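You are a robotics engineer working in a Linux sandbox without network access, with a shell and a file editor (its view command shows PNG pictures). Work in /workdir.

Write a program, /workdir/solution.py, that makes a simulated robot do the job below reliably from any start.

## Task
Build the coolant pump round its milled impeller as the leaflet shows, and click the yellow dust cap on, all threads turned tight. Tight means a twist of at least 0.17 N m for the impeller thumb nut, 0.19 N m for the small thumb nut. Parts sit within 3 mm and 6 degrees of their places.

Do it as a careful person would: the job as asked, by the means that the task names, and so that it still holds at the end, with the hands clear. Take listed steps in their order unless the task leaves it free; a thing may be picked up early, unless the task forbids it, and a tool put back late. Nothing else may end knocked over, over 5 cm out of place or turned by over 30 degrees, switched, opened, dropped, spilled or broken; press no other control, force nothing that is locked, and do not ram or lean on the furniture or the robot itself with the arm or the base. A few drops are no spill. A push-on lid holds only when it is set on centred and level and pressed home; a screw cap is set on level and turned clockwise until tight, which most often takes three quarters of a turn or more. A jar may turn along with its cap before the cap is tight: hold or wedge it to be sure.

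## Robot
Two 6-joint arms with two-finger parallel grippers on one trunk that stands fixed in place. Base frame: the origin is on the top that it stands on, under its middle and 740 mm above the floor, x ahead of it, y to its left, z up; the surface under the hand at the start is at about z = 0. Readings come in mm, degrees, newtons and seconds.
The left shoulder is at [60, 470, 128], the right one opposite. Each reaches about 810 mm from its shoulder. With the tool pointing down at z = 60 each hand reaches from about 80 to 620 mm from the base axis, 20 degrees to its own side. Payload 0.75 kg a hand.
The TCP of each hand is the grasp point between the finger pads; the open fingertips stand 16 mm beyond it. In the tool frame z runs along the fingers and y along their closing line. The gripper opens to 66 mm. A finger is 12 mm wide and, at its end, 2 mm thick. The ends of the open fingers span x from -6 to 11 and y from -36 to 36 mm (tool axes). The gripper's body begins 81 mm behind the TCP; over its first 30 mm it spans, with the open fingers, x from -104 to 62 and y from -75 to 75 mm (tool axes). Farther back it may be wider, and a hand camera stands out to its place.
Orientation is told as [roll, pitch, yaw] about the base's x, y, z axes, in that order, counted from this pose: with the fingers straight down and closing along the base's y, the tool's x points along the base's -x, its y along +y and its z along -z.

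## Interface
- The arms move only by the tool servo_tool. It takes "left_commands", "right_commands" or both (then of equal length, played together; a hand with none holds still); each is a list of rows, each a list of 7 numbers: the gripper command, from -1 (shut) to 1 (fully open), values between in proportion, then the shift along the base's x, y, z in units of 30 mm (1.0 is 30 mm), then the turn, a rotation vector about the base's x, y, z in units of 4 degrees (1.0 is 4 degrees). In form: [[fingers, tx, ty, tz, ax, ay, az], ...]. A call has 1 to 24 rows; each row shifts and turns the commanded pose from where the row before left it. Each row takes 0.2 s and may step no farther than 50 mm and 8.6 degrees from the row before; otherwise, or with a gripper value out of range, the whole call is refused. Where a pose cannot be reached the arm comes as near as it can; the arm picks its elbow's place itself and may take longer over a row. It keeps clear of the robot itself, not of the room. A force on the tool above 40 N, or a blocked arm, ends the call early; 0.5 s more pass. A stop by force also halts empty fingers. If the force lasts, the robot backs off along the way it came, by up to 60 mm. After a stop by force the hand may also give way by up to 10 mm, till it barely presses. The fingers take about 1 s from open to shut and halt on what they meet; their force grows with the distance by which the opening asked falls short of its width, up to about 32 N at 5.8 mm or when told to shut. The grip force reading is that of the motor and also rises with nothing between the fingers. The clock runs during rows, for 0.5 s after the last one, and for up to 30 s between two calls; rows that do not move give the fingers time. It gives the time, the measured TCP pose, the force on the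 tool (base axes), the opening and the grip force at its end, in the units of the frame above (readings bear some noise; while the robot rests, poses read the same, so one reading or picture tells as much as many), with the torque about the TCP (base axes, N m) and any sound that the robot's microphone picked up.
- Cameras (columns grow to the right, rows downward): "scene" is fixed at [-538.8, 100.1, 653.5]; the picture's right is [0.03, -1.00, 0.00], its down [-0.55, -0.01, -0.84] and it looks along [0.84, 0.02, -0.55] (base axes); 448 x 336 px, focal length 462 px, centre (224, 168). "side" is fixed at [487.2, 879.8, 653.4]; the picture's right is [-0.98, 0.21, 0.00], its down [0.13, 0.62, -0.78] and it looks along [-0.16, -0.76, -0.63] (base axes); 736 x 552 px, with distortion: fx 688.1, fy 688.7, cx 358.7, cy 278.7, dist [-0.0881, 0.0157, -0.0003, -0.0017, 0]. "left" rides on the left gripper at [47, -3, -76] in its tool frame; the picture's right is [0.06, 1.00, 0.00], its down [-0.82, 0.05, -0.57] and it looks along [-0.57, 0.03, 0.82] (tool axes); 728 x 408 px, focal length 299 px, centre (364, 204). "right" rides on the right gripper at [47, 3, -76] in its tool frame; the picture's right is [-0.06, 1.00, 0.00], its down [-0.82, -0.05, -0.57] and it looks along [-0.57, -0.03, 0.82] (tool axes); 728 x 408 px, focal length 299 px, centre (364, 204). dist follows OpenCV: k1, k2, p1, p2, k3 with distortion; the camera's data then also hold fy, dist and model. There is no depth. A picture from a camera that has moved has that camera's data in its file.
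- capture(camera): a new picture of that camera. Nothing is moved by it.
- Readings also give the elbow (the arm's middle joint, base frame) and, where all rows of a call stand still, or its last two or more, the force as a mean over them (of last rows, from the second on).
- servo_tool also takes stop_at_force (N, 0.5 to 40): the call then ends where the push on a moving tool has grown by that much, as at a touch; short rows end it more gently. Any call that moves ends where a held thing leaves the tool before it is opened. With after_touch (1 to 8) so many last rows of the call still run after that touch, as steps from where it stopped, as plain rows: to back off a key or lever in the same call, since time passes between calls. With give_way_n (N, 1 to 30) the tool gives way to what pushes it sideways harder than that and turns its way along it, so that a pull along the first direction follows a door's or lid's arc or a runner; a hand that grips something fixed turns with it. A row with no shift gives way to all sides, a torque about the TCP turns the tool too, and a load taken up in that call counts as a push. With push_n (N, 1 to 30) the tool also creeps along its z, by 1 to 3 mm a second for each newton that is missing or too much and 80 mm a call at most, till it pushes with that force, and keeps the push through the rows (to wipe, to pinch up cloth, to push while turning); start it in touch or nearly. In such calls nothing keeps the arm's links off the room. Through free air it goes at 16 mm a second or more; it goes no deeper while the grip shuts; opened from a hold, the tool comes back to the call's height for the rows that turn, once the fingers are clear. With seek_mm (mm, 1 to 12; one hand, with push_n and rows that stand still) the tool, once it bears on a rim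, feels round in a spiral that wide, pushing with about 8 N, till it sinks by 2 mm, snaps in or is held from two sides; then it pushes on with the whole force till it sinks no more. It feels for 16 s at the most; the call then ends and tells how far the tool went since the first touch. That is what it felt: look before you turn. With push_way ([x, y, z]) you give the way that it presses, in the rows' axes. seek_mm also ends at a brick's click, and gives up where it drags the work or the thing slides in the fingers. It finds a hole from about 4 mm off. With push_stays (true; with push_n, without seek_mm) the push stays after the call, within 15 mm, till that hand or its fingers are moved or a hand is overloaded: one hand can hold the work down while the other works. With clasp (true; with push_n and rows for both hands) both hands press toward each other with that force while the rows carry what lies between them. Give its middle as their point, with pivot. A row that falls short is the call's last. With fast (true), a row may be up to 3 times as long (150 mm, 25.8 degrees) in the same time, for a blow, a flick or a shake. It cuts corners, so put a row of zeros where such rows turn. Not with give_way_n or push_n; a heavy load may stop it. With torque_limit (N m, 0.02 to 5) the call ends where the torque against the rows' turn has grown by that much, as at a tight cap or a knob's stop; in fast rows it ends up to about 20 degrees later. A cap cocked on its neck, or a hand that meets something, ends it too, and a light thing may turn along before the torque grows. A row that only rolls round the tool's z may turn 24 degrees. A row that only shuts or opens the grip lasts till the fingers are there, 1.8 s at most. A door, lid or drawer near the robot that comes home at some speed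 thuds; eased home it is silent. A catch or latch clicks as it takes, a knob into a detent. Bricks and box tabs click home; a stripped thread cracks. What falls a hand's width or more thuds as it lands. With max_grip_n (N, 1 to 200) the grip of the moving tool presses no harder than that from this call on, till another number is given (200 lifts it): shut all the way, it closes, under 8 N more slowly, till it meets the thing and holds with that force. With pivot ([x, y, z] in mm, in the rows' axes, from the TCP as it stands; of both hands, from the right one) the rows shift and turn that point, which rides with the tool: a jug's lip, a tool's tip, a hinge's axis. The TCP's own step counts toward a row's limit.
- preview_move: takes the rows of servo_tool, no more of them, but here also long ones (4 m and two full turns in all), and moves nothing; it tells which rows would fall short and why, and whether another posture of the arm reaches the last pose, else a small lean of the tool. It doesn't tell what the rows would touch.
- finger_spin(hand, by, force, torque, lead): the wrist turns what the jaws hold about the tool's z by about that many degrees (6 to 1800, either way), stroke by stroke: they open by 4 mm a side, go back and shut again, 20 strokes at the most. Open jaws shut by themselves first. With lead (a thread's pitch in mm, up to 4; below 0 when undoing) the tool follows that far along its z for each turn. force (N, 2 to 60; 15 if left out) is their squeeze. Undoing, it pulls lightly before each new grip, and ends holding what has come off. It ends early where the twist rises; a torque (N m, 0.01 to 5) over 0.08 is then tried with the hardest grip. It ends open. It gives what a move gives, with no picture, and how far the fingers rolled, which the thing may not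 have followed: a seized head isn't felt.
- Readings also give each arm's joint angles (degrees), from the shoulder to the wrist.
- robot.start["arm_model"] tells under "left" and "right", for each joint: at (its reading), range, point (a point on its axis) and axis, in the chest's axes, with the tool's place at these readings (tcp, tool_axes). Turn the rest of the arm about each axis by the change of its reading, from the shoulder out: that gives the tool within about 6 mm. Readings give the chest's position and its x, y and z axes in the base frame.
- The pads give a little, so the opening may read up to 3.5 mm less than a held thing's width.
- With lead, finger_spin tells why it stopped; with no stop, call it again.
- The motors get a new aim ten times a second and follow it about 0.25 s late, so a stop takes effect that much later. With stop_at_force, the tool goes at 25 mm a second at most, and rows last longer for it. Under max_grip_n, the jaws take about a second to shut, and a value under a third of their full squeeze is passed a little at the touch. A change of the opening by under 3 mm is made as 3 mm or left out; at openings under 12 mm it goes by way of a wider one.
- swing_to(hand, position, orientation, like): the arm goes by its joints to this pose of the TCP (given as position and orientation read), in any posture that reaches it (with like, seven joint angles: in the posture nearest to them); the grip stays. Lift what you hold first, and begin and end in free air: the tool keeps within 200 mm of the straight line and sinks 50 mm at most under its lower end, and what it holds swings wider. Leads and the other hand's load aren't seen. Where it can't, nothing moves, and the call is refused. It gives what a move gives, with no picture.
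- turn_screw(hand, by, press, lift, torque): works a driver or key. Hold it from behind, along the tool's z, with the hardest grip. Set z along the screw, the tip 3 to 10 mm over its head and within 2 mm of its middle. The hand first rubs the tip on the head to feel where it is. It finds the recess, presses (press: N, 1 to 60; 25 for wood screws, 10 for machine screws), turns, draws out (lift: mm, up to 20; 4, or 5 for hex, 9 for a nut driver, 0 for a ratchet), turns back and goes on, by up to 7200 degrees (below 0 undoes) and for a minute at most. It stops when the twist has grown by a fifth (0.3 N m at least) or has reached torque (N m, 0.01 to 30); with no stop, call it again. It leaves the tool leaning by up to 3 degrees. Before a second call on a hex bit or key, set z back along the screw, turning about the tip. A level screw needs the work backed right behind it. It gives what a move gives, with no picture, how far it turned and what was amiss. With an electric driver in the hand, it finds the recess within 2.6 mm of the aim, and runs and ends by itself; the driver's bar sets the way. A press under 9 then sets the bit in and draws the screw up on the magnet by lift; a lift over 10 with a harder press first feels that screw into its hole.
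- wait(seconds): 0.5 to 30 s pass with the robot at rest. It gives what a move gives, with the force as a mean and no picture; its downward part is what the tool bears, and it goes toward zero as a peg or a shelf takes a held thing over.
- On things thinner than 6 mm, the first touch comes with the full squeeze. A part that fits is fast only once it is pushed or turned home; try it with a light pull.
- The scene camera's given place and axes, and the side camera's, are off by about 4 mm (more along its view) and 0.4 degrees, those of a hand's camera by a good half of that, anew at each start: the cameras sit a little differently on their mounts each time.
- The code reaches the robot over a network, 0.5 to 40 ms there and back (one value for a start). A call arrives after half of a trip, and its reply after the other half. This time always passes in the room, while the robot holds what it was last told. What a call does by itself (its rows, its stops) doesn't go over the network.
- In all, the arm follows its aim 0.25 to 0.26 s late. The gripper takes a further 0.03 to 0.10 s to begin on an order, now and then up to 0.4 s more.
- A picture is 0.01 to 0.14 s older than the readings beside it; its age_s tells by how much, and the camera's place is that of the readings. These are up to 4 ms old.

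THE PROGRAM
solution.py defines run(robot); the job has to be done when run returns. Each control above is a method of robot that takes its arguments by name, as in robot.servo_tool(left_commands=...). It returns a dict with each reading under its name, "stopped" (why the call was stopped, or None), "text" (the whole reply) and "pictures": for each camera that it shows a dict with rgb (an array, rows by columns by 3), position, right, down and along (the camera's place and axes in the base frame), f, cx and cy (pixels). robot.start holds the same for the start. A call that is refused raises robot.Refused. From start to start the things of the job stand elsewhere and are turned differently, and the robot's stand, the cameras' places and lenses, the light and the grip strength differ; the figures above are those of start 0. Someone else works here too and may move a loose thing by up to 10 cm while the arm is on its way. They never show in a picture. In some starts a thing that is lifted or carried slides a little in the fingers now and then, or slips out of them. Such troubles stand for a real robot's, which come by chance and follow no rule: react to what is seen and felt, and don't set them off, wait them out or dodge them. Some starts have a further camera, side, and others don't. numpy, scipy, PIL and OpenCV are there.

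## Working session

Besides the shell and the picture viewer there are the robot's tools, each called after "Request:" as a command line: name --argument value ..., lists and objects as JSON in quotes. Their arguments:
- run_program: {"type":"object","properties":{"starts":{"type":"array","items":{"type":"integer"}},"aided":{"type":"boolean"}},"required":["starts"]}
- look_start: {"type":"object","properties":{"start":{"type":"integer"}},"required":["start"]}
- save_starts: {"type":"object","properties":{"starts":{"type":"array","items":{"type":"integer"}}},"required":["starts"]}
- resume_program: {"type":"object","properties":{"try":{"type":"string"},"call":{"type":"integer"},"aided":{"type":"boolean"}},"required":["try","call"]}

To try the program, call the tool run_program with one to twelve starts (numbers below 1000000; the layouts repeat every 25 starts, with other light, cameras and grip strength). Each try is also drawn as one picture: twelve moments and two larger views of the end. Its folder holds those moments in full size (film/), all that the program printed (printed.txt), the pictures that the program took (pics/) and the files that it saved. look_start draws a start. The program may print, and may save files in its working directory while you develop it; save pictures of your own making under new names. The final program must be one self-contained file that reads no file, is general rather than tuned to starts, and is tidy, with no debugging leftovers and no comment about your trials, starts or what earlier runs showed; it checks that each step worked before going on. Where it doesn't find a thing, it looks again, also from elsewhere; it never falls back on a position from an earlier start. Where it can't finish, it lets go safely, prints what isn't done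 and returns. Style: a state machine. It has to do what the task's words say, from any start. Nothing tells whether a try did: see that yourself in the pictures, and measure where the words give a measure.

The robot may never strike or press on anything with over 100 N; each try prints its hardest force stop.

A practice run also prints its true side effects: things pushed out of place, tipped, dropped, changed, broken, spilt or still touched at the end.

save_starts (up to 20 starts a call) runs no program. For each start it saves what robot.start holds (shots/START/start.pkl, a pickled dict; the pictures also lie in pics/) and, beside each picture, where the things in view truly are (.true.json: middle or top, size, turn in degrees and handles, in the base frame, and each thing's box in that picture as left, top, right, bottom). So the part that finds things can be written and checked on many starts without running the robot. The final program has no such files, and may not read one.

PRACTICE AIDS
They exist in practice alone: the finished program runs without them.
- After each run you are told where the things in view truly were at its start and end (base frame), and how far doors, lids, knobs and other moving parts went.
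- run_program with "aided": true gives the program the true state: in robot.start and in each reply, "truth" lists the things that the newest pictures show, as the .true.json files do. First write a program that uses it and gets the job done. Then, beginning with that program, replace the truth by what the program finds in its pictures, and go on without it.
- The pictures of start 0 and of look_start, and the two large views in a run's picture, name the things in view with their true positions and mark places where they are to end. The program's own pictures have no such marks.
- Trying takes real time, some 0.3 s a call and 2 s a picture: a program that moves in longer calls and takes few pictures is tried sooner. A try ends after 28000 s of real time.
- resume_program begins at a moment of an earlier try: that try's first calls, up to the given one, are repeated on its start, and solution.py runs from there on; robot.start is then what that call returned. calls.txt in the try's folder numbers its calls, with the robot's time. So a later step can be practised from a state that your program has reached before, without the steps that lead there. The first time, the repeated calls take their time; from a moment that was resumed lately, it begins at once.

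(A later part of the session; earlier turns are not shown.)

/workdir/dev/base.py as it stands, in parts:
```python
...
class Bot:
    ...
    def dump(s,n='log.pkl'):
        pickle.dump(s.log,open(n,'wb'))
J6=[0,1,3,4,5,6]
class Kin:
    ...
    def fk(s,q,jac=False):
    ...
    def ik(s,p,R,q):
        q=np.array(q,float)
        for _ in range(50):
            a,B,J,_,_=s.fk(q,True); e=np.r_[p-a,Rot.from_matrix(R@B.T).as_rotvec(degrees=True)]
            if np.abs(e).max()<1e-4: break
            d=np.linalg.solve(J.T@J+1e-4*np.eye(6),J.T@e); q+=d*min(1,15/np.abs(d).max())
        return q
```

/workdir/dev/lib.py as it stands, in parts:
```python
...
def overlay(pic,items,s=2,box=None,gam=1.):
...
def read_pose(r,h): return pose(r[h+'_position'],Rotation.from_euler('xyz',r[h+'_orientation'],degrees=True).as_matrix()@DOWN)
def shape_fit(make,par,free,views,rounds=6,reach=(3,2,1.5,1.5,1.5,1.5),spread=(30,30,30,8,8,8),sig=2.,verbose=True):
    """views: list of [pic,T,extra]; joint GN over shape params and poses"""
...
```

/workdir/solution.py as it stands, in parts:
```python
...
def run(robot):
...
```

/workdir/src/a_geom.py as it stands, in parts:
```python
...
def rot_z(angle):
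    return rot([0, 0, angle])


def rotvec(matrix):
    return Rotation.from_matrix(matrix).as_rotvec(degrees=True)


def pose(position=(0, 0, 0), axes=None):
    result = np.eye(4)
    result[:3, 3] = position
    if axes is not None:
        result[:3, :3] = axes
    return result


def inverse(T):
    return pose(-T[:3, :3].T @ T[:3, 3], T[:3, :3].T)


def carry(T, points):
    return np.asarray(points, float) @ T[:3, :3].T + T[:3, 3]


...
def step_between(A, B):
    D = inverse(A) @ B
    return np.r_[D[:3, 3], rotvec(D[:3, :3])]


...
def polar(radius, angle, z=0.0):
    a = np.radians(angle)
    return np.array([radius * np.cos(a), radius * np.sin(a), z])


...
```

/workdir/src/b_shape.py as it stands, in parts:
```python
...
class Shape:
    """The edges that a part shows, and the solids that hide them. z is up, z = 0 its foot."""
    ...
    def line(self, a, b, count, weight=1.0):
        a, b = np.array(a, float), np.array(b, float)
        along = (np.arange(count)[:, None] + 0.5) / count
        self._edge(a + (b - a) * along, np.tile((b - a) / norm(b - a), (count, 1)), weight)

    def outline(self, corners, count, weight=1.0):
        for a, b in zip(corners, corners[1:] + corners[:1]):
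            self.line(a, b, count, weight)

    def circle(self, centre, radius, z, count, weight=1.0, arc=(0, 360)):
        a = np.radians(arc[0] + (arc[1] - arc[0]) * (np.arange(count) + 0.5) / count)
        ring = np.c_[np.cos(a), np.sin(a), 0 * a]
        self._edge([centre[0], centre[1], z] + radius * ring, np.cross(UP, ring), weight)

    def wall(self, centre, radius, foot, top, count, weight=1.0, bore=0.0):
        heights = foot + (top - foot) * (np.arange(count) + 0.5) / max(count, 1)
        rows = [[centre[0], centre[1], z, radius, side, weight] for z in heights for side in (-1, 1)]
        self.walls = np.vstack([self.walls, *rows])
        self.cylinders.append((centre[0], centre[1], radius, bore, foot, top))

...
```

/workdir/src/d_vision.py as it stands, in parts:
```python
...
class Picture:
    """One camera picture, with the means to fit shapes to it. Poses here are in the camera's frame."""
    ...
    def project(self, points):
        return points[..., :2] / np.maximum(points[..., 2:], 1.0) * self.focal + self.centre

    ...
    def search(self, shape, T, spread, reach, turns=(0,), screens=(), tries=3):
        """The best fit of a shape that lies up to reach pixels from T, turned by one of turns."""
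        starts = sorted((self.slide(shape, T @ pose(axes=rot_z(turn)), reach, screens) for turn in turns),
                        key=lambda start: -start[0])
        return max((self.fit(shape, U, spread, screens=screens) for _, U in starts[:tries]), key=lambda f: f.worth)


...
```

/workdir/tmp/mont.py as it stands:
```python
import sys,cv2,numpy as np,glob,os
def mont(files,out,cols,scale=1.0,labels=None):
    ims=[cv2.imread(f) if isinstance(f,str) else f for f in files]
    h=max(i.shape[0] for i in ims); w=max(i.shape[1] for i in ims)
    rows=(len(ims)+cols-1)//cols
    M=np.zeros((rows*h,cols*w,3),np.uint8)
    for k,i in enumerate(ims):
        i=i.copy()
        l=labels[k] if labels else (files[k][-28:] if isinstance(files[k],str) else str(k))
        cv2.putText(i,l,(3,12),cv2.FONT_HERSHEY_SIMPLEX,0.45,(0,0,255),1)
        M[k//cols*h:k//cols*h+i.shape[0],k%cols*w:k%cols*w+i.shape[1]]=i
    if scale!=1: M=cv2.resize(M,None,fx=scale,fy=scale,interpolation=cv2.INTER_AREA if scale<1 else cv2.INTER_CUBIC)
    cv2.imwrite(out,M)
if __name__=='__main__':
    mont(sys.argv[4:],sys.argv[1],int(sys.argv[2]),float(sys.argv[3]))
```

View /workdir/tmp/a.png

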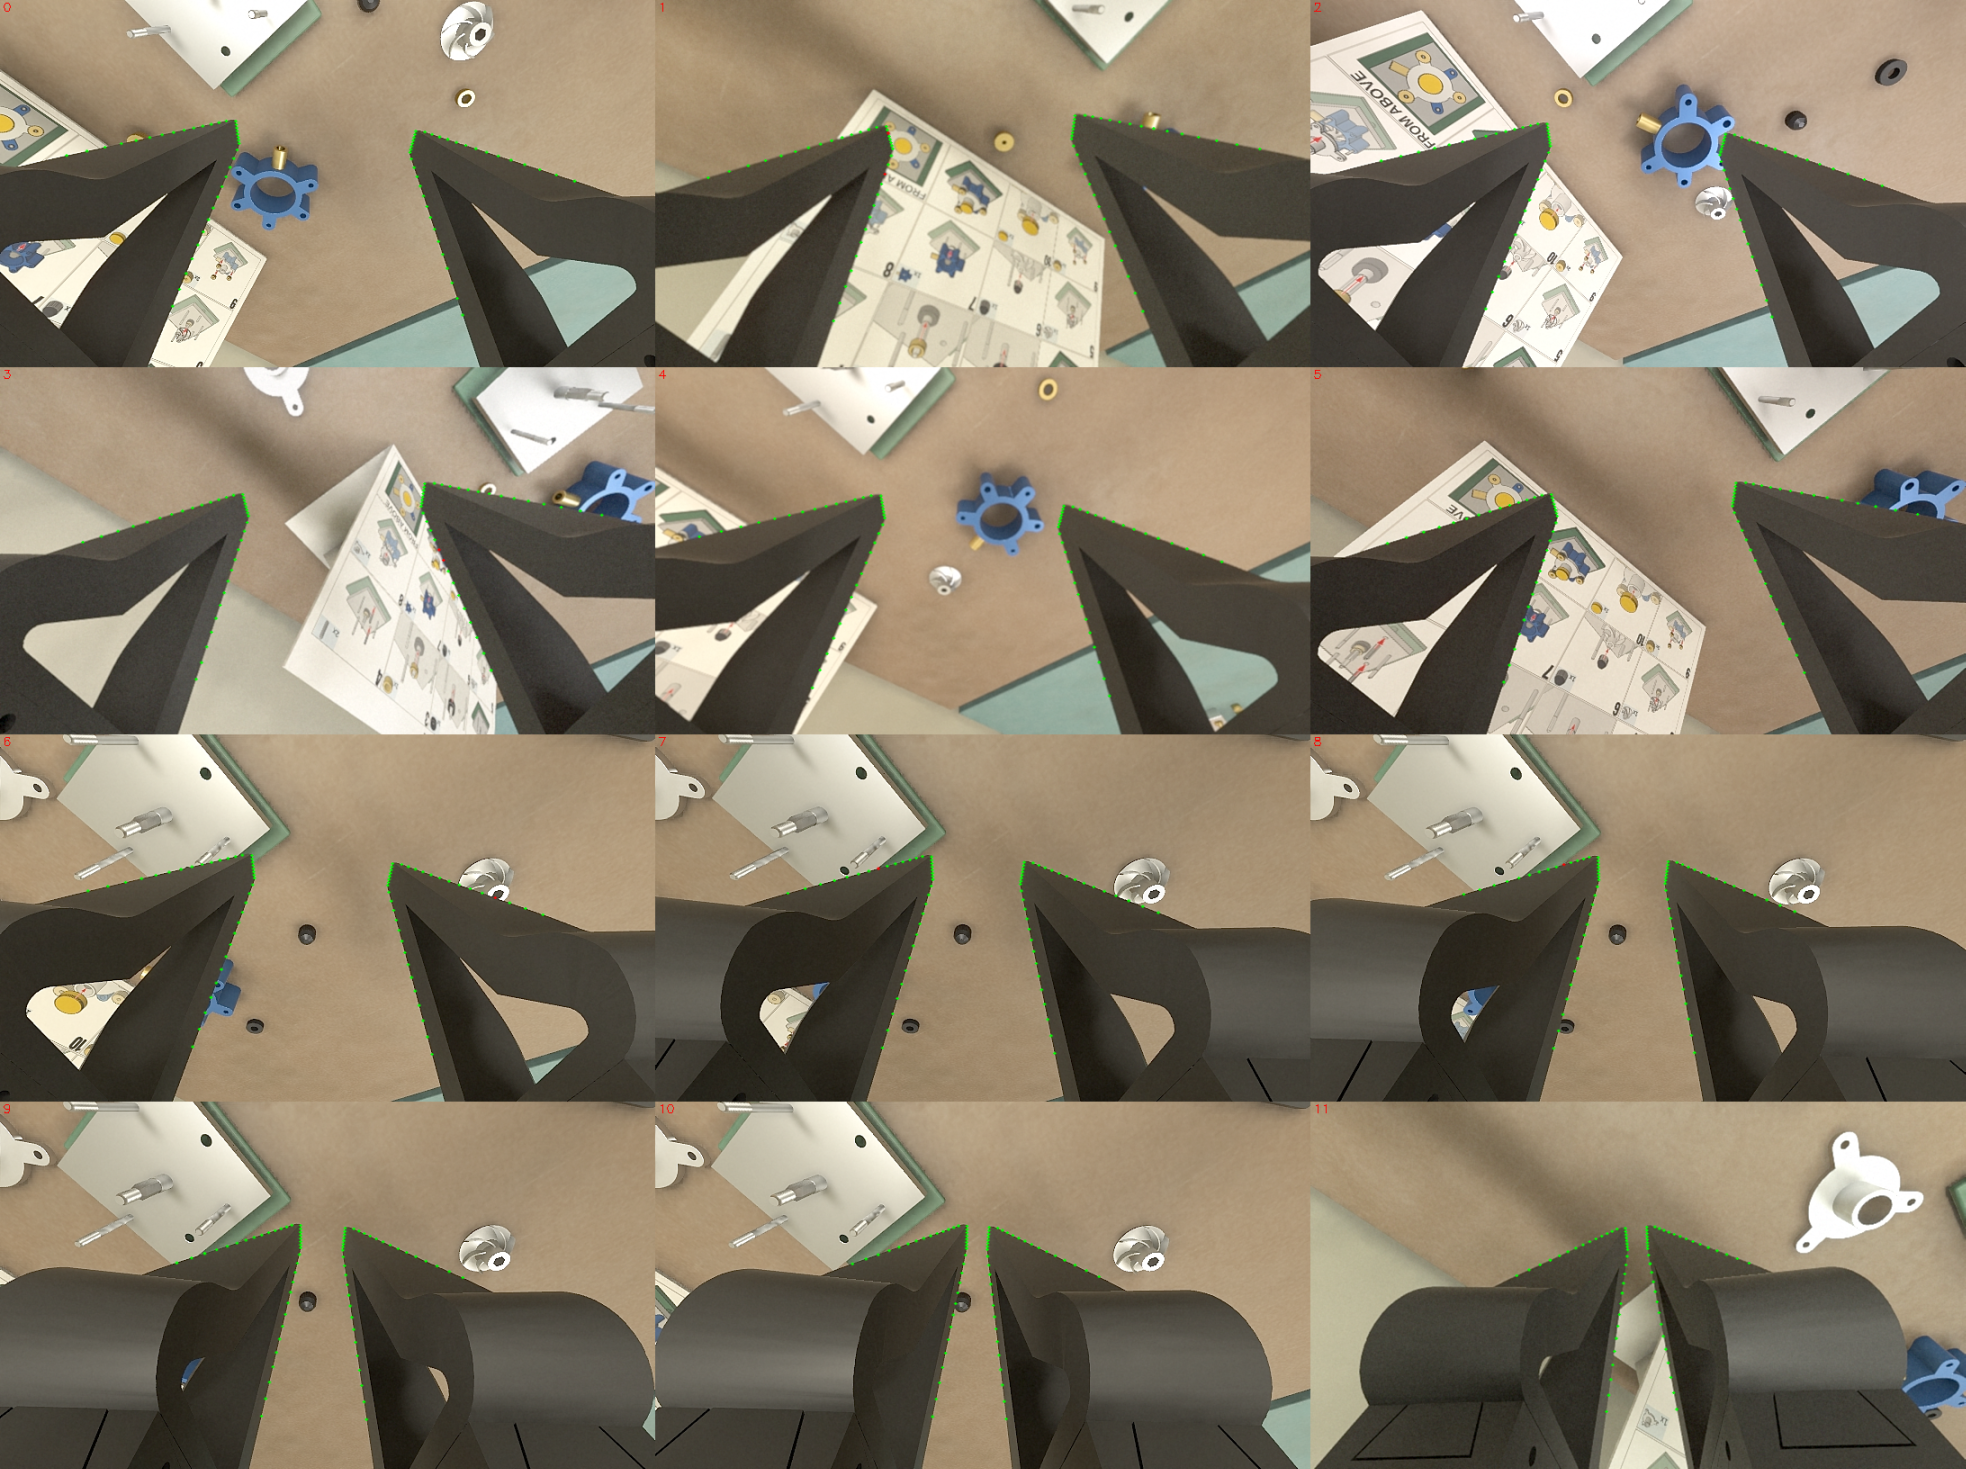

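```bash
cd /workdir; cat > src/c_parts.py <<'E'
# --------------------------------------------------------------------- parts

MOUNTS = {"left": pose([47, -3, -76], rot([-28.08, -26.44, 83.63])),      # the hand cameras in the tool frame
          "right": pose([47, 3, -76], rot([-26.86, -28.51, 90.21]))}
TIP = np.array([3.7, 0.0, 15.5])        # the middle between the fingertips in the tool frame


def finger_points(points, width, side):
    return (np.array(points, float) + [0, width / 2, 0]) * [1, side, 1]


def fingers_shape(width):
    shape = Shape()
    for side in (-1, 1):
        shape.line(*finger_points([(8.5, 2.2, 16), (17.86, 21.7, -30)], width, side), 14)
        shape.line(*finger_points([(8.5, -0.04, 15.6), (-1, -0.14, 15.45)], width, side), 8)
        shape.line(*finger_points([(-1.2, -0.09, 15), (-21.38, 5.57, -40)], width, side), 14)
    return shape


def finger_outlines(width):
    blade = [(8.5, 2.2, 16), (8.6, 0, 15.6), (-1.2, -0.1, 15.4), (-32.4, 8.7, -70), (-32.4, 90, -70), (21.9, 30.2, -50)]
    knee = [(25.5, 14, -40), (25.5, 90, -40), (-32.4, 200, -70), (-32.4, 14, -70)]
    return [finger_points(points, width, side) for points in (blade, knee) for side in (-1, 1)]


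E
cat > dev/shapes.py <<'E'
def m_ped(p):
    s=Shape(); O=(0,0)
    c=lambda x,y,z:[(x,y,z),(-x,y,z),(-x,-y,z),(x,-y,z)]
    s.outline(c(p['px'],p['py'],p['pz']),14); s.box(O,0,p['px'],p['py'],p['pb'],p['pz'])
    s.outline(c(p['px'],p['py'],p['pb']),6,.3)
    s.outline(c(p['bx'],p['by'],p['bz']),6,.3); s.outline(c(p['bx'],p['by'],p['b0']),6,.3); s.box(O,0,p['bx'],p['by'],0,p['bz'])
    for a in(150,270): s.circle(polar(p['hR'],a),p['hr'],p['pz'],10)
    for a in(90,210,330):
        s.wall(polar(p['sR'],a),p['sr'],p['pz'],p['sz']-1,8); s.circle(polar(p['sR'],a),p['st'],p['sz'],6,.7)
    s.wall(O,p['r1'],p['pz'],p['z1'],3); s.circle(O,p['r1'],p['pz'],10,.5); s.circle(O,p['r1'],p['z1'],10,.5)
    s.wall(O,p['r2'],p['z1'],p['z2'],3,.3)
    s.wall(O,p['r3'],p['z2']+3,p['z3']-1,3); s.circle(O,p['r4'],p['z3'],8)
    return s
PED=dict(px=64,py=66,pz=37,pb=25,bx=80,by=68,bz=8,b0=0,hR=54,hr=4,sR=55,sr=3,st=2.2,sz=101,r1=6,z1=54,r2=5.4,z2=80,r3=4,z3=98.6,r4=3.2)
def ears(s,p,z,angles,R,w,ring,n,wt=1.):
    for a in angles:
        c=polar(R,a); u=polar(1,a); v=polar(1,a+90); r0=np.sqrt(ring**2-w**2)
        s.circle(c,w,z,n+2,wt,(a-90,a+90))
        for sg in(-1,1): s.line(u*r0+sg*w*v+[0,0,z],c+sg*w*v+[0,0,z],n//2+1,wt)
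    half=np.degrees(np.arcsin(w/ring)); A=sorted(angles)
    for a,b in zip(A,A[1:]+[A[0]+360]): s.circle((0,0),ring,z,max(3,int((b-a)/12)),wt,(a+half,b-half))
def m_casing(p):
    s=Shape(); O=(0,0); H=p['H']; A=(90,150,210,270,330)
    ears(s,p,H,A,p['R'],p['w'],p['ro'],6); ears(s,p,0,A,p['R'],p['w'],p['ro'],4,.4)
    s.circle(O,p['ri'],H,30); s.circle(O,p['ri'],0,20,.4); s.wall(O,p['ro'],0,H,3,.5,p['ri'])
    for a in A:
        s.circle(polar(p['R'] if a%120==90 else p['Rd'],a),p['hs'] if a%120==90 else p['hd'],H,8)
        s.wall(polar(p['R'],a),p['w'],0,H,3,.5); s.box(polar((p['R']+p['ro']-3)/2,a),a,(p['R']-p['ro']+3)/2,p['w'],0,H)
    return s
CAS=dict(H=40,R=54,Rd=54,w=8,ro=38,ri=30,hs=3.3,hd=4.2)
def m_cover(p):
    s=Shape(); O=(0,0); A=(90,210,330); t=p['t']; H=p['H']
    ears(s,p,t,A,p['R'],p['w'],p['ro'],6); ears(s,p,0,A,p['R'],p['w'],p['ro'],4,.3)
    s.wall(O,p['ro'],0,t,0,bore=p['ni'])
    for a in A:
        s.circle(polar(p['R'],a),p['hs'],t,8); s.wall(polar(p['R'],a),p['w'],0,t,0); s.box(polar((p['R']+p['ro']-3)/2,a),a,(p['R']-p['ro']+3)/2,p['w'],0,t)
    s.wall(O,p['no'],t,H,4,.5,p['ni']); s.circle(O,p['nt'],H,20,.5); s.circle(O,p['ni'],H,20); s.circle(O,p['no'],t,16,.3)
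    return s
COV=dict(H=38,t=8,R=54,w=8,ro=38,hs=3.3,no=18,nt=18,ni=13)
def m_ring(p):
    s=Shape(); O=(0,0)
    s.circle(O,p['ro'],p['H']-p['ch'],28); s.circle(O,p['ri'],p['H'],16); s.circle(O,p['ro'],p['z0'],28,.5); s.wall(O,p['ro'],p['z0'],p['H']-p['ch'],2,1,p['ri'])
    return s
SEAL=dict(H=9,ro=14,ri=6.2,z0=0,ch=0); SPC=dict(H=9,ro=10.5,ri=6.2,z0=0,ch=.3); NUT=dict(H=16,ro=12.5,ri=3.2,z0=4,ch=0)
def m_imp(p):
    s=Shape(); O=(0,0); H=p['H']
    s.circle(O,p['ro'],p['t'],36); s.circle(O,p['ro'],0,36,.3); s.wall(O,p['ro'],0,p['t'],0); s.wall(O,p['rh'],0,H,0,bore=5); s.circle(O,p['rh'],H,24)
    s.wall(O,p['rh'],p['zb'],H,2,.5,5)
    s.outline([tuple(polar(p['hex'],a,H)) for a in range(0,360,60)],4)
    return s
IMP=dict(H=31,ro=28,t=2.5,rh=10,zb=22,hex=6)
def m_inut(p):
    s=Shape(); O=(0,0)
    s.circle(O,p['ro'],0,24); s.wall(O,p['ro'],0,p['z1'],3); s.circle(O,p['ro'],p['z1'],24,.6); s.circle(O,p['r2'],p['z2'],18,.6); s.circle(O,p['r3'],p['H'],10,.6)
    s.wall(O,p['r2'],p['z1'],p['z2'],0); s.wall(O,p['r3'],p['z2'],p['H'],0)
    return s
INUT=dict(H=21,ro=11,z1=12,r2=8.5,z2=17,r3=3)
def m_cap(p):
    s=Shape(); O=(0,0)
    s.circle(O,p['rt'],p['H'],36); s.circle(O,p['ro'],0,36,.6); s.wall(O,p['ro'],0,p['H']-1,2)
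    return s
CAP=dict(H=13,ro=20.5,rt=20.3)
def m_holder(p):
    s=Shape(); O=(0,0)
    c=lambda x,y,z:[(x,y,z),(-x,y,z),(-x,-y,z),(x,-y,z)]
    s.outline(c(p['hx'],p['hy'],p['H']),10); s.outline(c(p['hx'],p['hy'],0),6,.4); s.box(O,0,p['hx'],p['hy'],0,p['H'])
    for x in(-1,1):
        s.circle((x*p['d'],0),p['hr'],p['H'],10,.5); s.wall((x*p['d'],0),p['r'],p['H'],p['top']-2,4); s.circle((x*p['d'],0),p['rt'],p['top'],8)
    return s
HOL=dict(H=20,hx=45,hy=18,d=25,hr=4.3,r=4,top=44,rt=3)
def hand_picture(r,mounts=None):
    h=list(r['pictures'])[0]; pic=Picture(r['pictures'][h]); w=r['last'][h+'_width']
    f=fit_mount(pic,h,w) if mounts is None else mounts[h]
    pic.mount=f; back=inverse(f)
    m=np.zeros_like(pic.free)
    for o in finger_outlines(w): cv2.fillPoly(m,[np.round(pic.project(carry(back,o))).astype(np.int32)],1)
    pic.free=1-cv2.dilate(m,np.ones((7,7),np.uint8)); pic.hand=h
    pic.camera=pic.told@inverse(MOUNTS[h])@f
    return pic
def fit_mount(pic,h,w):
    f=pic.fit(fingers_shape(w),inverse(MOUNTS[h]),(2,2,2,.25,.25,.25),reaches=(20,10,5,2.5,1.5))
    return inverse(f.T)
E
cat > tmp/t3.py <<'E'
exec(open('dev/lib.py').read()); exec(open('dev/shapes.py').read())
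views=[]; ims=[]
for run in('004_start0','006_start0','006_start4','006_start14'):
    L=pickle.load(open(f'runs/{run}/log.pkl','rb')); caps=[r for t,r in L if t=='cap' and list(r['pictures'])[0] in MOUNTS]; del L
    caps=caps[:13] if run[:3]=='004' else caps[:32]
    t=[t for t in caps[0]['truth'] if t['name']=='pump pedestal'][0]; W=pose([*t['centre'][:2],0],rot_z(t['yaw']))
    for r in caps:
        t0=time.time(); pic=hand_picture(r); t1=time.time()
        T=inverse(pic.camera)@W
        f=pic.search(m_ped(PED),T,(30,30,30,6,6,6),50,turns=(-9,-6,-3,0,3,6,9))
        f2=pic.fit(m_ped(PED),f.T,(30,30,30,6,6,6),reaches=(8,5,3,2,1.5))
        f=max(f,f2,key=lambda f:f.worth)
        print(run,pic.hand,'%.2f %.0f'%(f.share,f.count),step_between(T,f.T),'%.2f %.2f'%(t1-t0,time.time()-t1))
        views.append((run,r['last'],r['pictures'][pic.hand],pic.mount,f.T,f.share,W))
        if len(views)%9==0: ims.append(overlay(pic,[(m_ped(PED),f.T)],1))
pickle.dump(views,open('tmp/pedviews.pkl','wb'))
mont(ims,'tmp/a.png',3,.9)
E
python3 tmp/t3.py | awk 'NR%4==0'
```

```text
004_start0 left 0.78 100 [-0.25  7.06 -5.27  1.34  2.   -5.9 ] 0.01 0.09
004_start0 left 0.79 118 [-3.49  5.45 -5.17  1.23  2.47 -5.9 ] 0.02 0.09
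004_start0 left 0.39 131 [-1.03  7.3  -1.56  2.01  2.11 -7.21] 0.01 0.08
006_start0 left 0.83 158 [-4.19  7.65 -6.86  0.9   1.44 -5.38] 0.01 0.08
006_start0 left 0.80 163 [-6.65 10.2  -8.05  1.3   2.82 -5.16] 0.01 0.08
006_start0 left 0.79 170 [-5.3  12.62 -4.96  1.33  2.89 -5.53] 0.01 0.09
006_start0 left 0.78 114 [-2.31  3.49 -6.58  0.31  1.05 -5.37] 0.01 0.09
006_start0 left 0.77 148 [ -2.96   4.57 -10.27   1.8    1.96  -5.19] 0.01 0.09
006_start0 right 0.71 170 [-15.97 -10.63   2.61  -1.23   0.97  -3.61] 0.01 0.09
006_start0 right 0.83 145 [-9.71 -8.71  0.41 -1.99  0.84 -3.3 ] 0.01 0.08
006_start0 right 0.81 124 [ -7.41 -15.75  -1.49  -3.05   1.84  -1.95] 0.01 0.08
006_start4 left 0.65 164 [ 6.12  3.68 -2.08  0.29 -1.39  0.21] 0.01 0.08
006_start4 left 0.64 160 [ 4.81  1.3  -3.39 -0.   -1.24  0.28] 0.01 0.08
006_start4 left 0.63 161 [ 4.62  3.75  1.04  0.45 -1.37  0.46] 0.01 0.09
006_start4 left 0.62 164 [ 7.13  0.84 -1.61  0.14 -1.46  0.16] 0.01 0.09
006_start4 left 0.67 154 [ 4.25 -2.89 -5.11 -0.57 -1.94 -0.24] 0.01 0.08
006_start4 right 0.75 166 [-13.01  -2.3   -3.31   1.61   1.4   -2.01] 0.01 0.08
006_start4 right 0.76 116 [-14.42  -1.77  -0.35   1.04   2.68  -1.81] 0.01 0.08
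006_start4 right 0.78 154 [-13.87  -1.04  -3.03   1.78   2.89  -2.88] 0.01 0.08
006_start14 left 0.77 162 [-4.82 -1.67 -5.25 -0.49  1.8  -4.34] 0.01 0.08
006_start14 left 0.78 123 [-6.3  -0.63 -3.49 -0.7   0.37 -4.37] 0.01 0.08
006_start14 left 0.77 165 [-1.42  0.23 -7.13  0.91  1.03 -4.26] 0.01 0.09
006_start14 left 0.79 150 [-4.89 -1.99 -5.13  0.08  0.58 -4.49] 0.01 0.09
006_start14 left 0.76 153 [-4.72 -0.12 -5.7  -0.47  1.4  -4.33] 0.01 0.08
006_start14 right 0.68 166 [ 3.83 -6.59 -3.02 -0.45  1.23  1.09] 0.01 0.09
006_start14 right 0.62 158 [-4.   -2.64 -0.25  0.52  0.95  2.1 ] 0.01 0.09
006_start14 right 0.77 141 [-1.44  0.89 -3.82  0.09  0.61  1.9 ] 0.01 0.08
```

View /workdir/tmp/a.png

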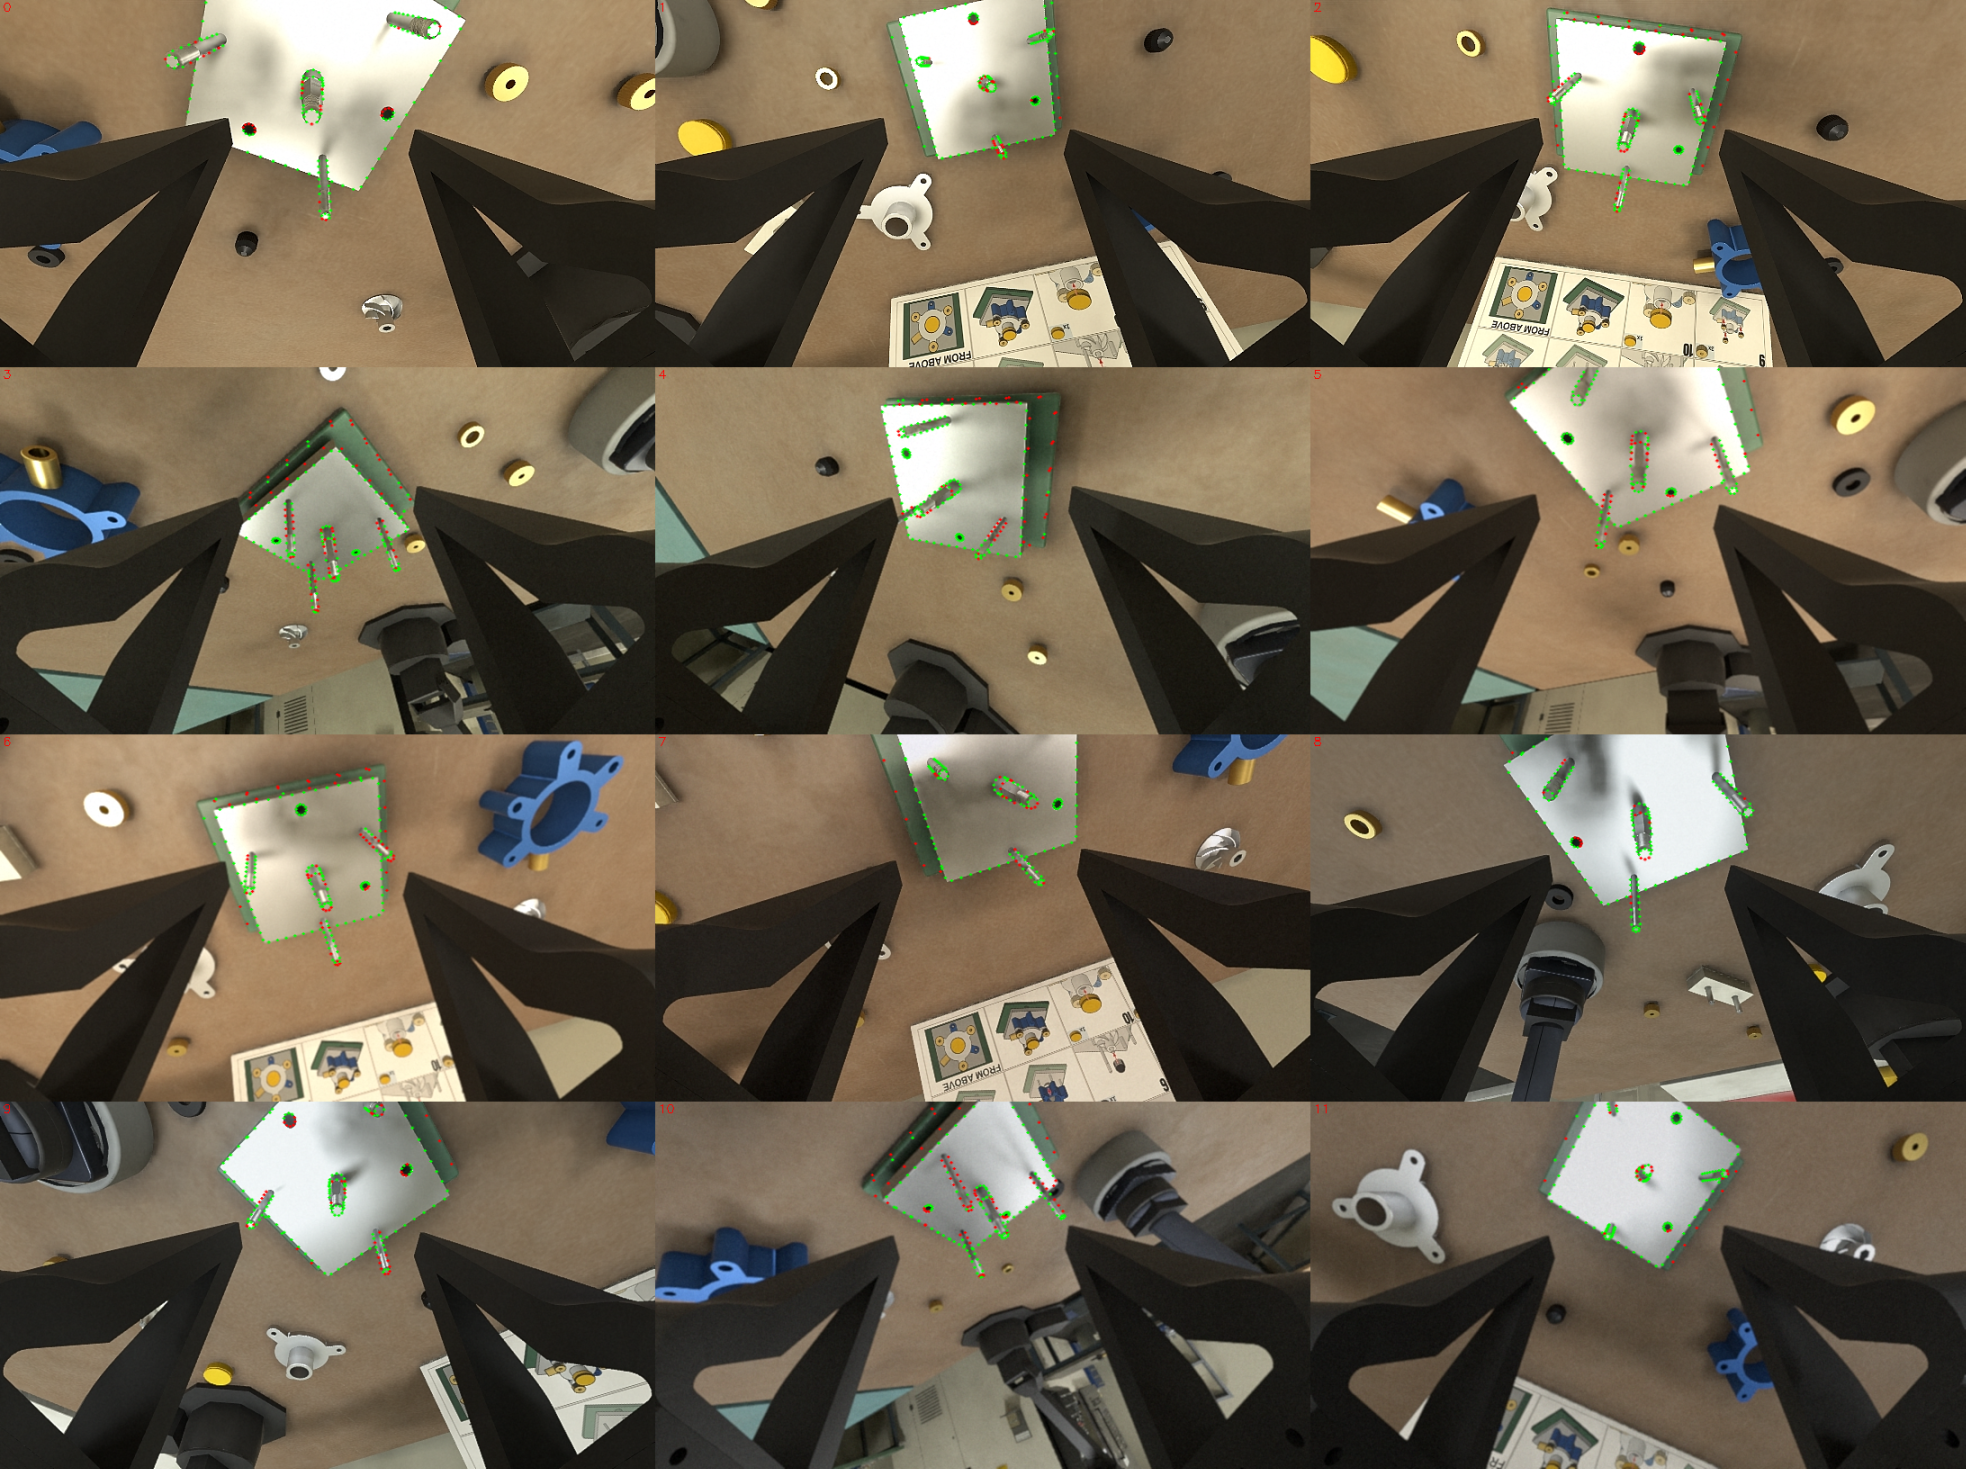

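```bash
cd /workdir; cat > tmp/t4.py <<'E'
exec(open('dev/lib.py').read()); exec(open('dev/shapes.py').read())
V=pickle.load(open('tmp/pedviews.pkl','rb'))
views=[]
for run,last,d,mount,T,share,W in V:
    if share<.55: continue
    h='left' if mount[1,3]<0 and abs(rotvec(mount[:3,:3])[2]-83.6)<3 else 'right'
    pic=hand_picture({'pictures':{h:d},'last':last}); del pic.lab; views.append([pic,T])
views=views[:14]+views[14::2]
free=[k for k in PED if k not in('px','pz')]
p=shape_fit(m_ped,PED,free,views,reach=(5,4,3,2,1.5,1.5,1.5),rounds=7,sig=4)
print({k:round(float(v),2) for k,v in p.items()})
mont([overlay(v[0],[(m_ped(p),v[1])],3,(200,0,530,220)) for v in views[9:13]],'tmp/a.png',2,1)
E
python3 tmp/t4.py
```

```text
share [0.88 0.83 0.82 0.84 0.8  0.85 0.85 0.86 0.84 0.86 0.84 0.82 0.89 0.87 0.83 0.85 0.79 0.82 0.88 0.78 0.84 0.83 0.85 0.74 0.8  0.86 0.83 0.86 0.72 0.66 0.78 0.67 0.7  0.65 0.8  0.67 0.75
 0.69 0.86 0.77 0.87 0.77 0.77 0.83 0.82 0.85 0.84 0.86 0.83 0.83 0.81 0.85 0.85 0.83 0.72 0.7  0.74 0.62 0.77 0.8 ]
py=66.11±0.02, pb=22.91±0.24, bx=81.16±0.09, by=67.99±0.13, bz=7.81±0.26, b0=2.55±0.51, hR=53.68±0.02, hr=4.33±0.02, sR=54.81±0.02, sr=2.85±0.01, st=2.06±0.01, sz=100.76±0.06, r1=6.08±0.02, z1=55.42±0.17, r2=5.73±0.05, z2=80.00±4.00, r3=4.04±0.02, z3=98.65±0.07, r4=3.09±0.02
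{'px': 64.0, 'py': 66.11, 'pz': 37.0, 'pb': 22.91, 'bx': 81.16, 'by': 67.99, 'bz': 7.81, 'b0': 2.55, 'hR': 53.68, 'hr': 4.33, 'sR': 54.81, 'sr': 2.85, 'st': 2.06, 'sz': 100.76, 'r1': 6.08, 'z1': 55.42, 'r2': 5.73, 'z2': 80.0, 'r3': 4.04, 'z3': 98.65, 'r4': 3.09}
```

View /workdir/tmp/a.png

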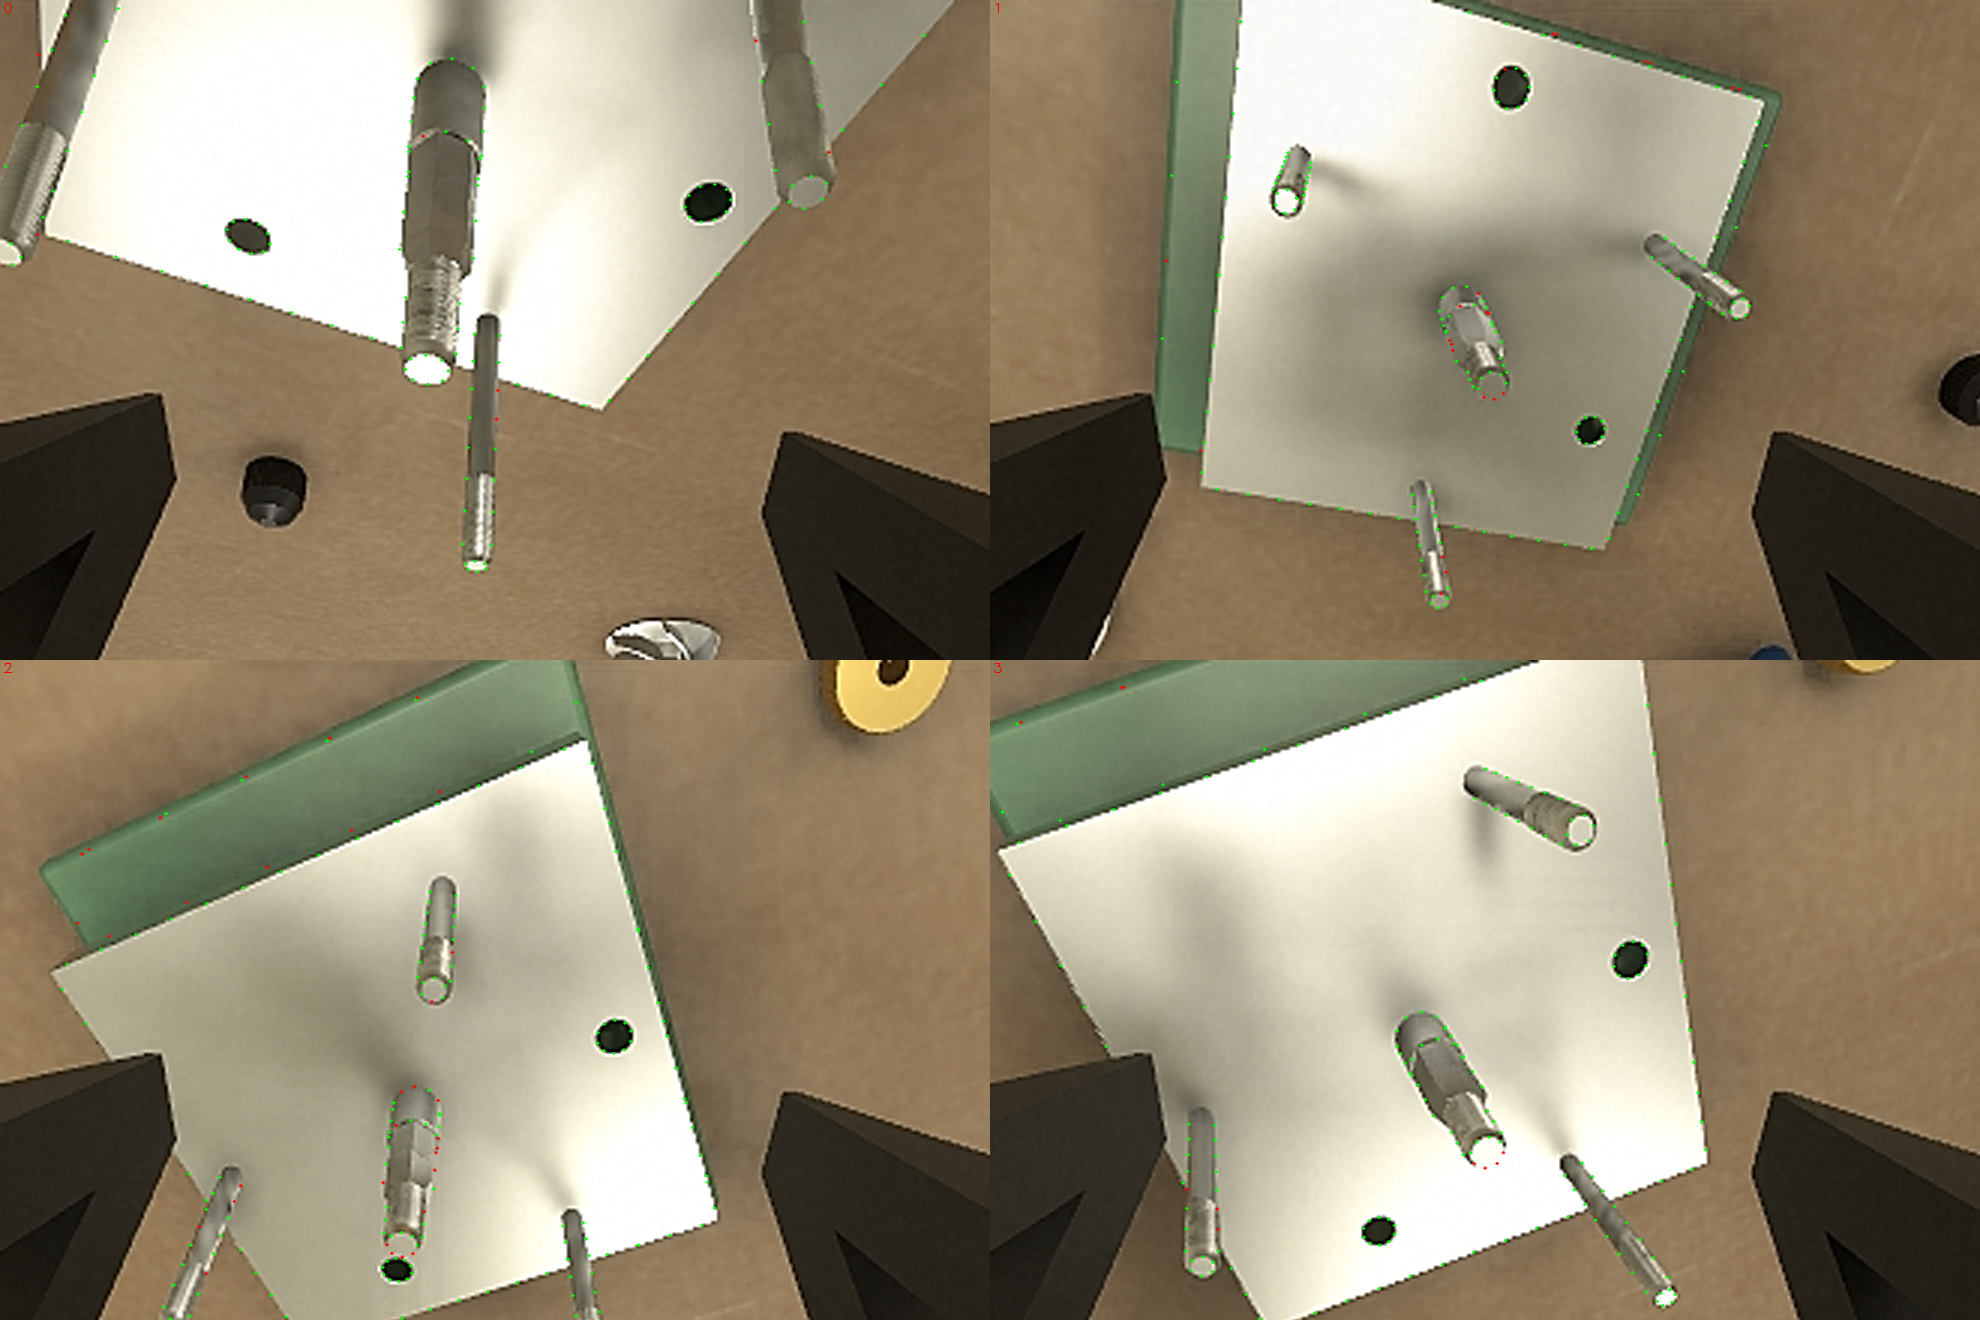

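```bash
cd /workdir; cat >> dev/shapes.py <<'E'
PED=dict(px=63,py=65.1,pz=38,pb=24,bx=80,by=67.3,bz=9.2,b0=3,hR=52.9,hr=4.25,sR=54,sr=2.8,st=2.03,sz=100.8,r1=6,z1=56.1,r2=5.65,z2=80,r3=4,z3=98.7,r4=3.05)
E
cat > tmp/t5.py <<'E'
exec(open('dev/lib.py').read()); exec(open('dev/shapes.py').read())
import importlib.util
ns={}; exec(open('dev/base.py').read(),ns); Kin=ns['Kin']; J6=ns['J6']
D=[]
for run in('006_start0','006_start4','006_start14','004_start0'):
    L=pickle.load(open(f'runs/{run}/log.pkl','rb')); st=pickle.load(open(f"shots/{run.split('start')[1]}/start.pkl",'rb'))
    n=0; hist={'left':[],'right':[]}
    for tag,r in L:
        if tag!='cap':
            if 'left_position' in r:
                for h in hist: hist[h].append(np.array(r[h+'_joint angles'])[J6])
            lastcmd=r.get('cmd'); continue
        h=list(r['pictures'])[0]
        if h not in MOUNTS: continue
        n+=1
        if n>(32 if run[:3]=='006' else 13): break
        t=[t for t in r['truth'] if t['name']=='pump pedestal'][0]; W=pose([*t['centre'][:2],0],rot_z(t['yaw']))
        pic=hand_picture(r); T=inverse(pic.camera)@W; sh=m_ped(PED)
        f=pic.search(sh,T,(30,30,30,6,6,6),50,turns=(-9,-6,-3,0,3,6,9))
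        f=pic.fit(sh,f.T,(30,30,30,6,6,6),reaches=(8,5,3,2,1.5,1.5))
        if f.share<.6: print('skip',run,n,f.share); continue
        K=Kin(st,h); q=np.array(r['last'][h+'_joint angles'])[J6]
        p,R=K.fk(q); tool=pic.told@inverse(MOUNTS[h]); rp=read_pose(r['last'],h)
        q2=K.ik(tool[:3,3],tool[:3,:3],q); qc=K.ik(*lastcmd[h],q)
        D.append(dict(run=run,h=h,q=q,q2=q2,qc=qc,T=f.T,info=f.information,W=W,mount=pic.mount,prev=hist[h][-4:],st={'arm_model':st['arm_model']},fk_cam=step_between(pose(p,R),tool),fk_read=step_between(pose(p,R),rp),chest=r['last'].get('chest position')))
    del L
pickle.dump(D,open('tmp/cal.pkl','wb'))
for run in('006_start0','006_start4','006_start14'):
  for h in MOUNTS:
    d=[x for x in D if x['run']==run and x['h']==h]
    print(run,h,len(d),d[0]['chest'],st['chest position'] if 'chest position' in st else '')
    for k in('fk_cam','fk_read'): print(' ',k,np.mean([x[k] for x in d],0),np.std([x[k] for x in d],0))
    print('  mount',np.mean([step_between(MOUNTS[h],x['mount']) for x in d],0),np.std([step_between(MOUNTS[h],x['mount']) for x in d],0))
    print('  fit sd',np.median([np.sqrt(np.diag(np.linalg.inv(x['info']))) for x in d],0))
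E
python3 tmp/t5.py
```

```text
skip 004_start0 12 0.47456201494674055
skip 004_start0 13 0.43022072653867616
006_start0 left 20 [0.2, -0.1, 128.1] [0.2, -0.1, 128.1]
  fk_cam [ 0.12  0.44  1.16 -0.    0.03  0.11] [0.35 0.42 0.17 0.04 0.04 0.04]
  fk_read [ 0.05  0.13 -0.01 -0.02  0.02  0.02] [0.15 0.24 0.15 0.05 0.03 0.06]
  mount [ 2.03 -0.31  1.71 -0.06  0.17 -0.06] [0.03 0.02 0.04 0.01 0.01 0.  ]
  fit sd [0.11 0.11 0.21 0.1  0.1  0.07]
006_start0 right 12 [0.2, -0.1, 128.1] [0.2, -0.1, 128.1]
  fk_cam [ 0.18 -0.16 -0.62 -0.   -0.03  0.1 ] [0.38 0.31 0.36 0.04 0.04 0.05]
  fk_read [-0.03  0.11 -0.06  0.01 -0.   -0.  ] [0.3  0.24 0.23 0.03 0.05 0.04]
  mount [ 0.59  0.21 -1.62 -0.   -0.34  0.09] [0.08 0.04 0.03 0.03 0.04 0.02]
  fit sd [0.14 0.14 0.23 0.11 0.11 0.08]
006_start4 left 20 [0.1, -0.0, 128.0] [0.2, -0.1, 128.1]
  fk_cam [ 0.11  0.48  1.23 -0.01 -0.04 -0.01] [0.53 0.41 0.34 0.07 0.05 0.05]
  fk_read [ 0.    0.1  -0.03 -0.01 -0.01 -0.  ] [0.22 0.2  0.39 0.05 0.05 0.04]
  mount [ 3.56 -2.78  0.09  0.09  0.24  0.08] [0.08 0.04 0.08 0.02 0.04 0.01]
  fit sd [0.11 0.12 0.21 0.11 0.11 0.07]
006_start4 right 12 [0.1, -0.0, 128.0] [0.2, -0.1, 128.1]
  fk_cam [ 0.14 -0.01 -0.55  0.02 -0.02 -0.03] [0.28 0.33 0.22 0.05 0.06 0.03]
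  fk_read [ 0.05  0.05  0.14 -0.    0.   -0.01] [0.29 0.13 0.24 0.04 0.05 0.04]
  mount [-1.74  1.23  1.19  0.05 -0.34  0.13] [0.04 0.02 0.04 0.01 0.02 0.01]
  fit sd [0.13 0.12 0.21 0.1  0.11 0.07]
006_start14 left 20 [0.0, -0.2, 128.1] [0.2, -0.1, 128.1]
  fk_cam [-0.17 -0.18  1.75 -0.01  0.04  0.02] [0.47 0.24 0.34 0.06 0.07 0.04]
  fk_read [-0.07 -0.08  0.11  0.01  0.01 -0.  ] [0.25 0.19 0.34 0.04 0.07 0.05]
  mount [-0.64 -0.52 -0.62 -0.06  0.07  0.13] [0.03 0.03 0.04 0.01 0.01 0.01]
  fit sd [0.1  0.1  0.19 0.09 0.09 0.06]
006_start14 right 12 [0.0, -0.2, 128.1] [0.2, -0.1, 128.1]
  fk_cam [-0.08 -0.32 -0.94  0.   -0.02  0.05] [0.45 0.32 0.25 0.05 0.05 0.06]
  fk_read [0.08 0.01 0.08 0.01 0.02 0.02] [0.29 0.21 0.23 0.04 0.07 0.06]
  mount [ 0.39 -1.07 -4.26 -0.1  -0.03 -0.04] [0.08 0.05 0.07 0.03 0.04 0.01]
  fit sd [0.13 0.15 0.22 0.11 0.12 0.08]
```

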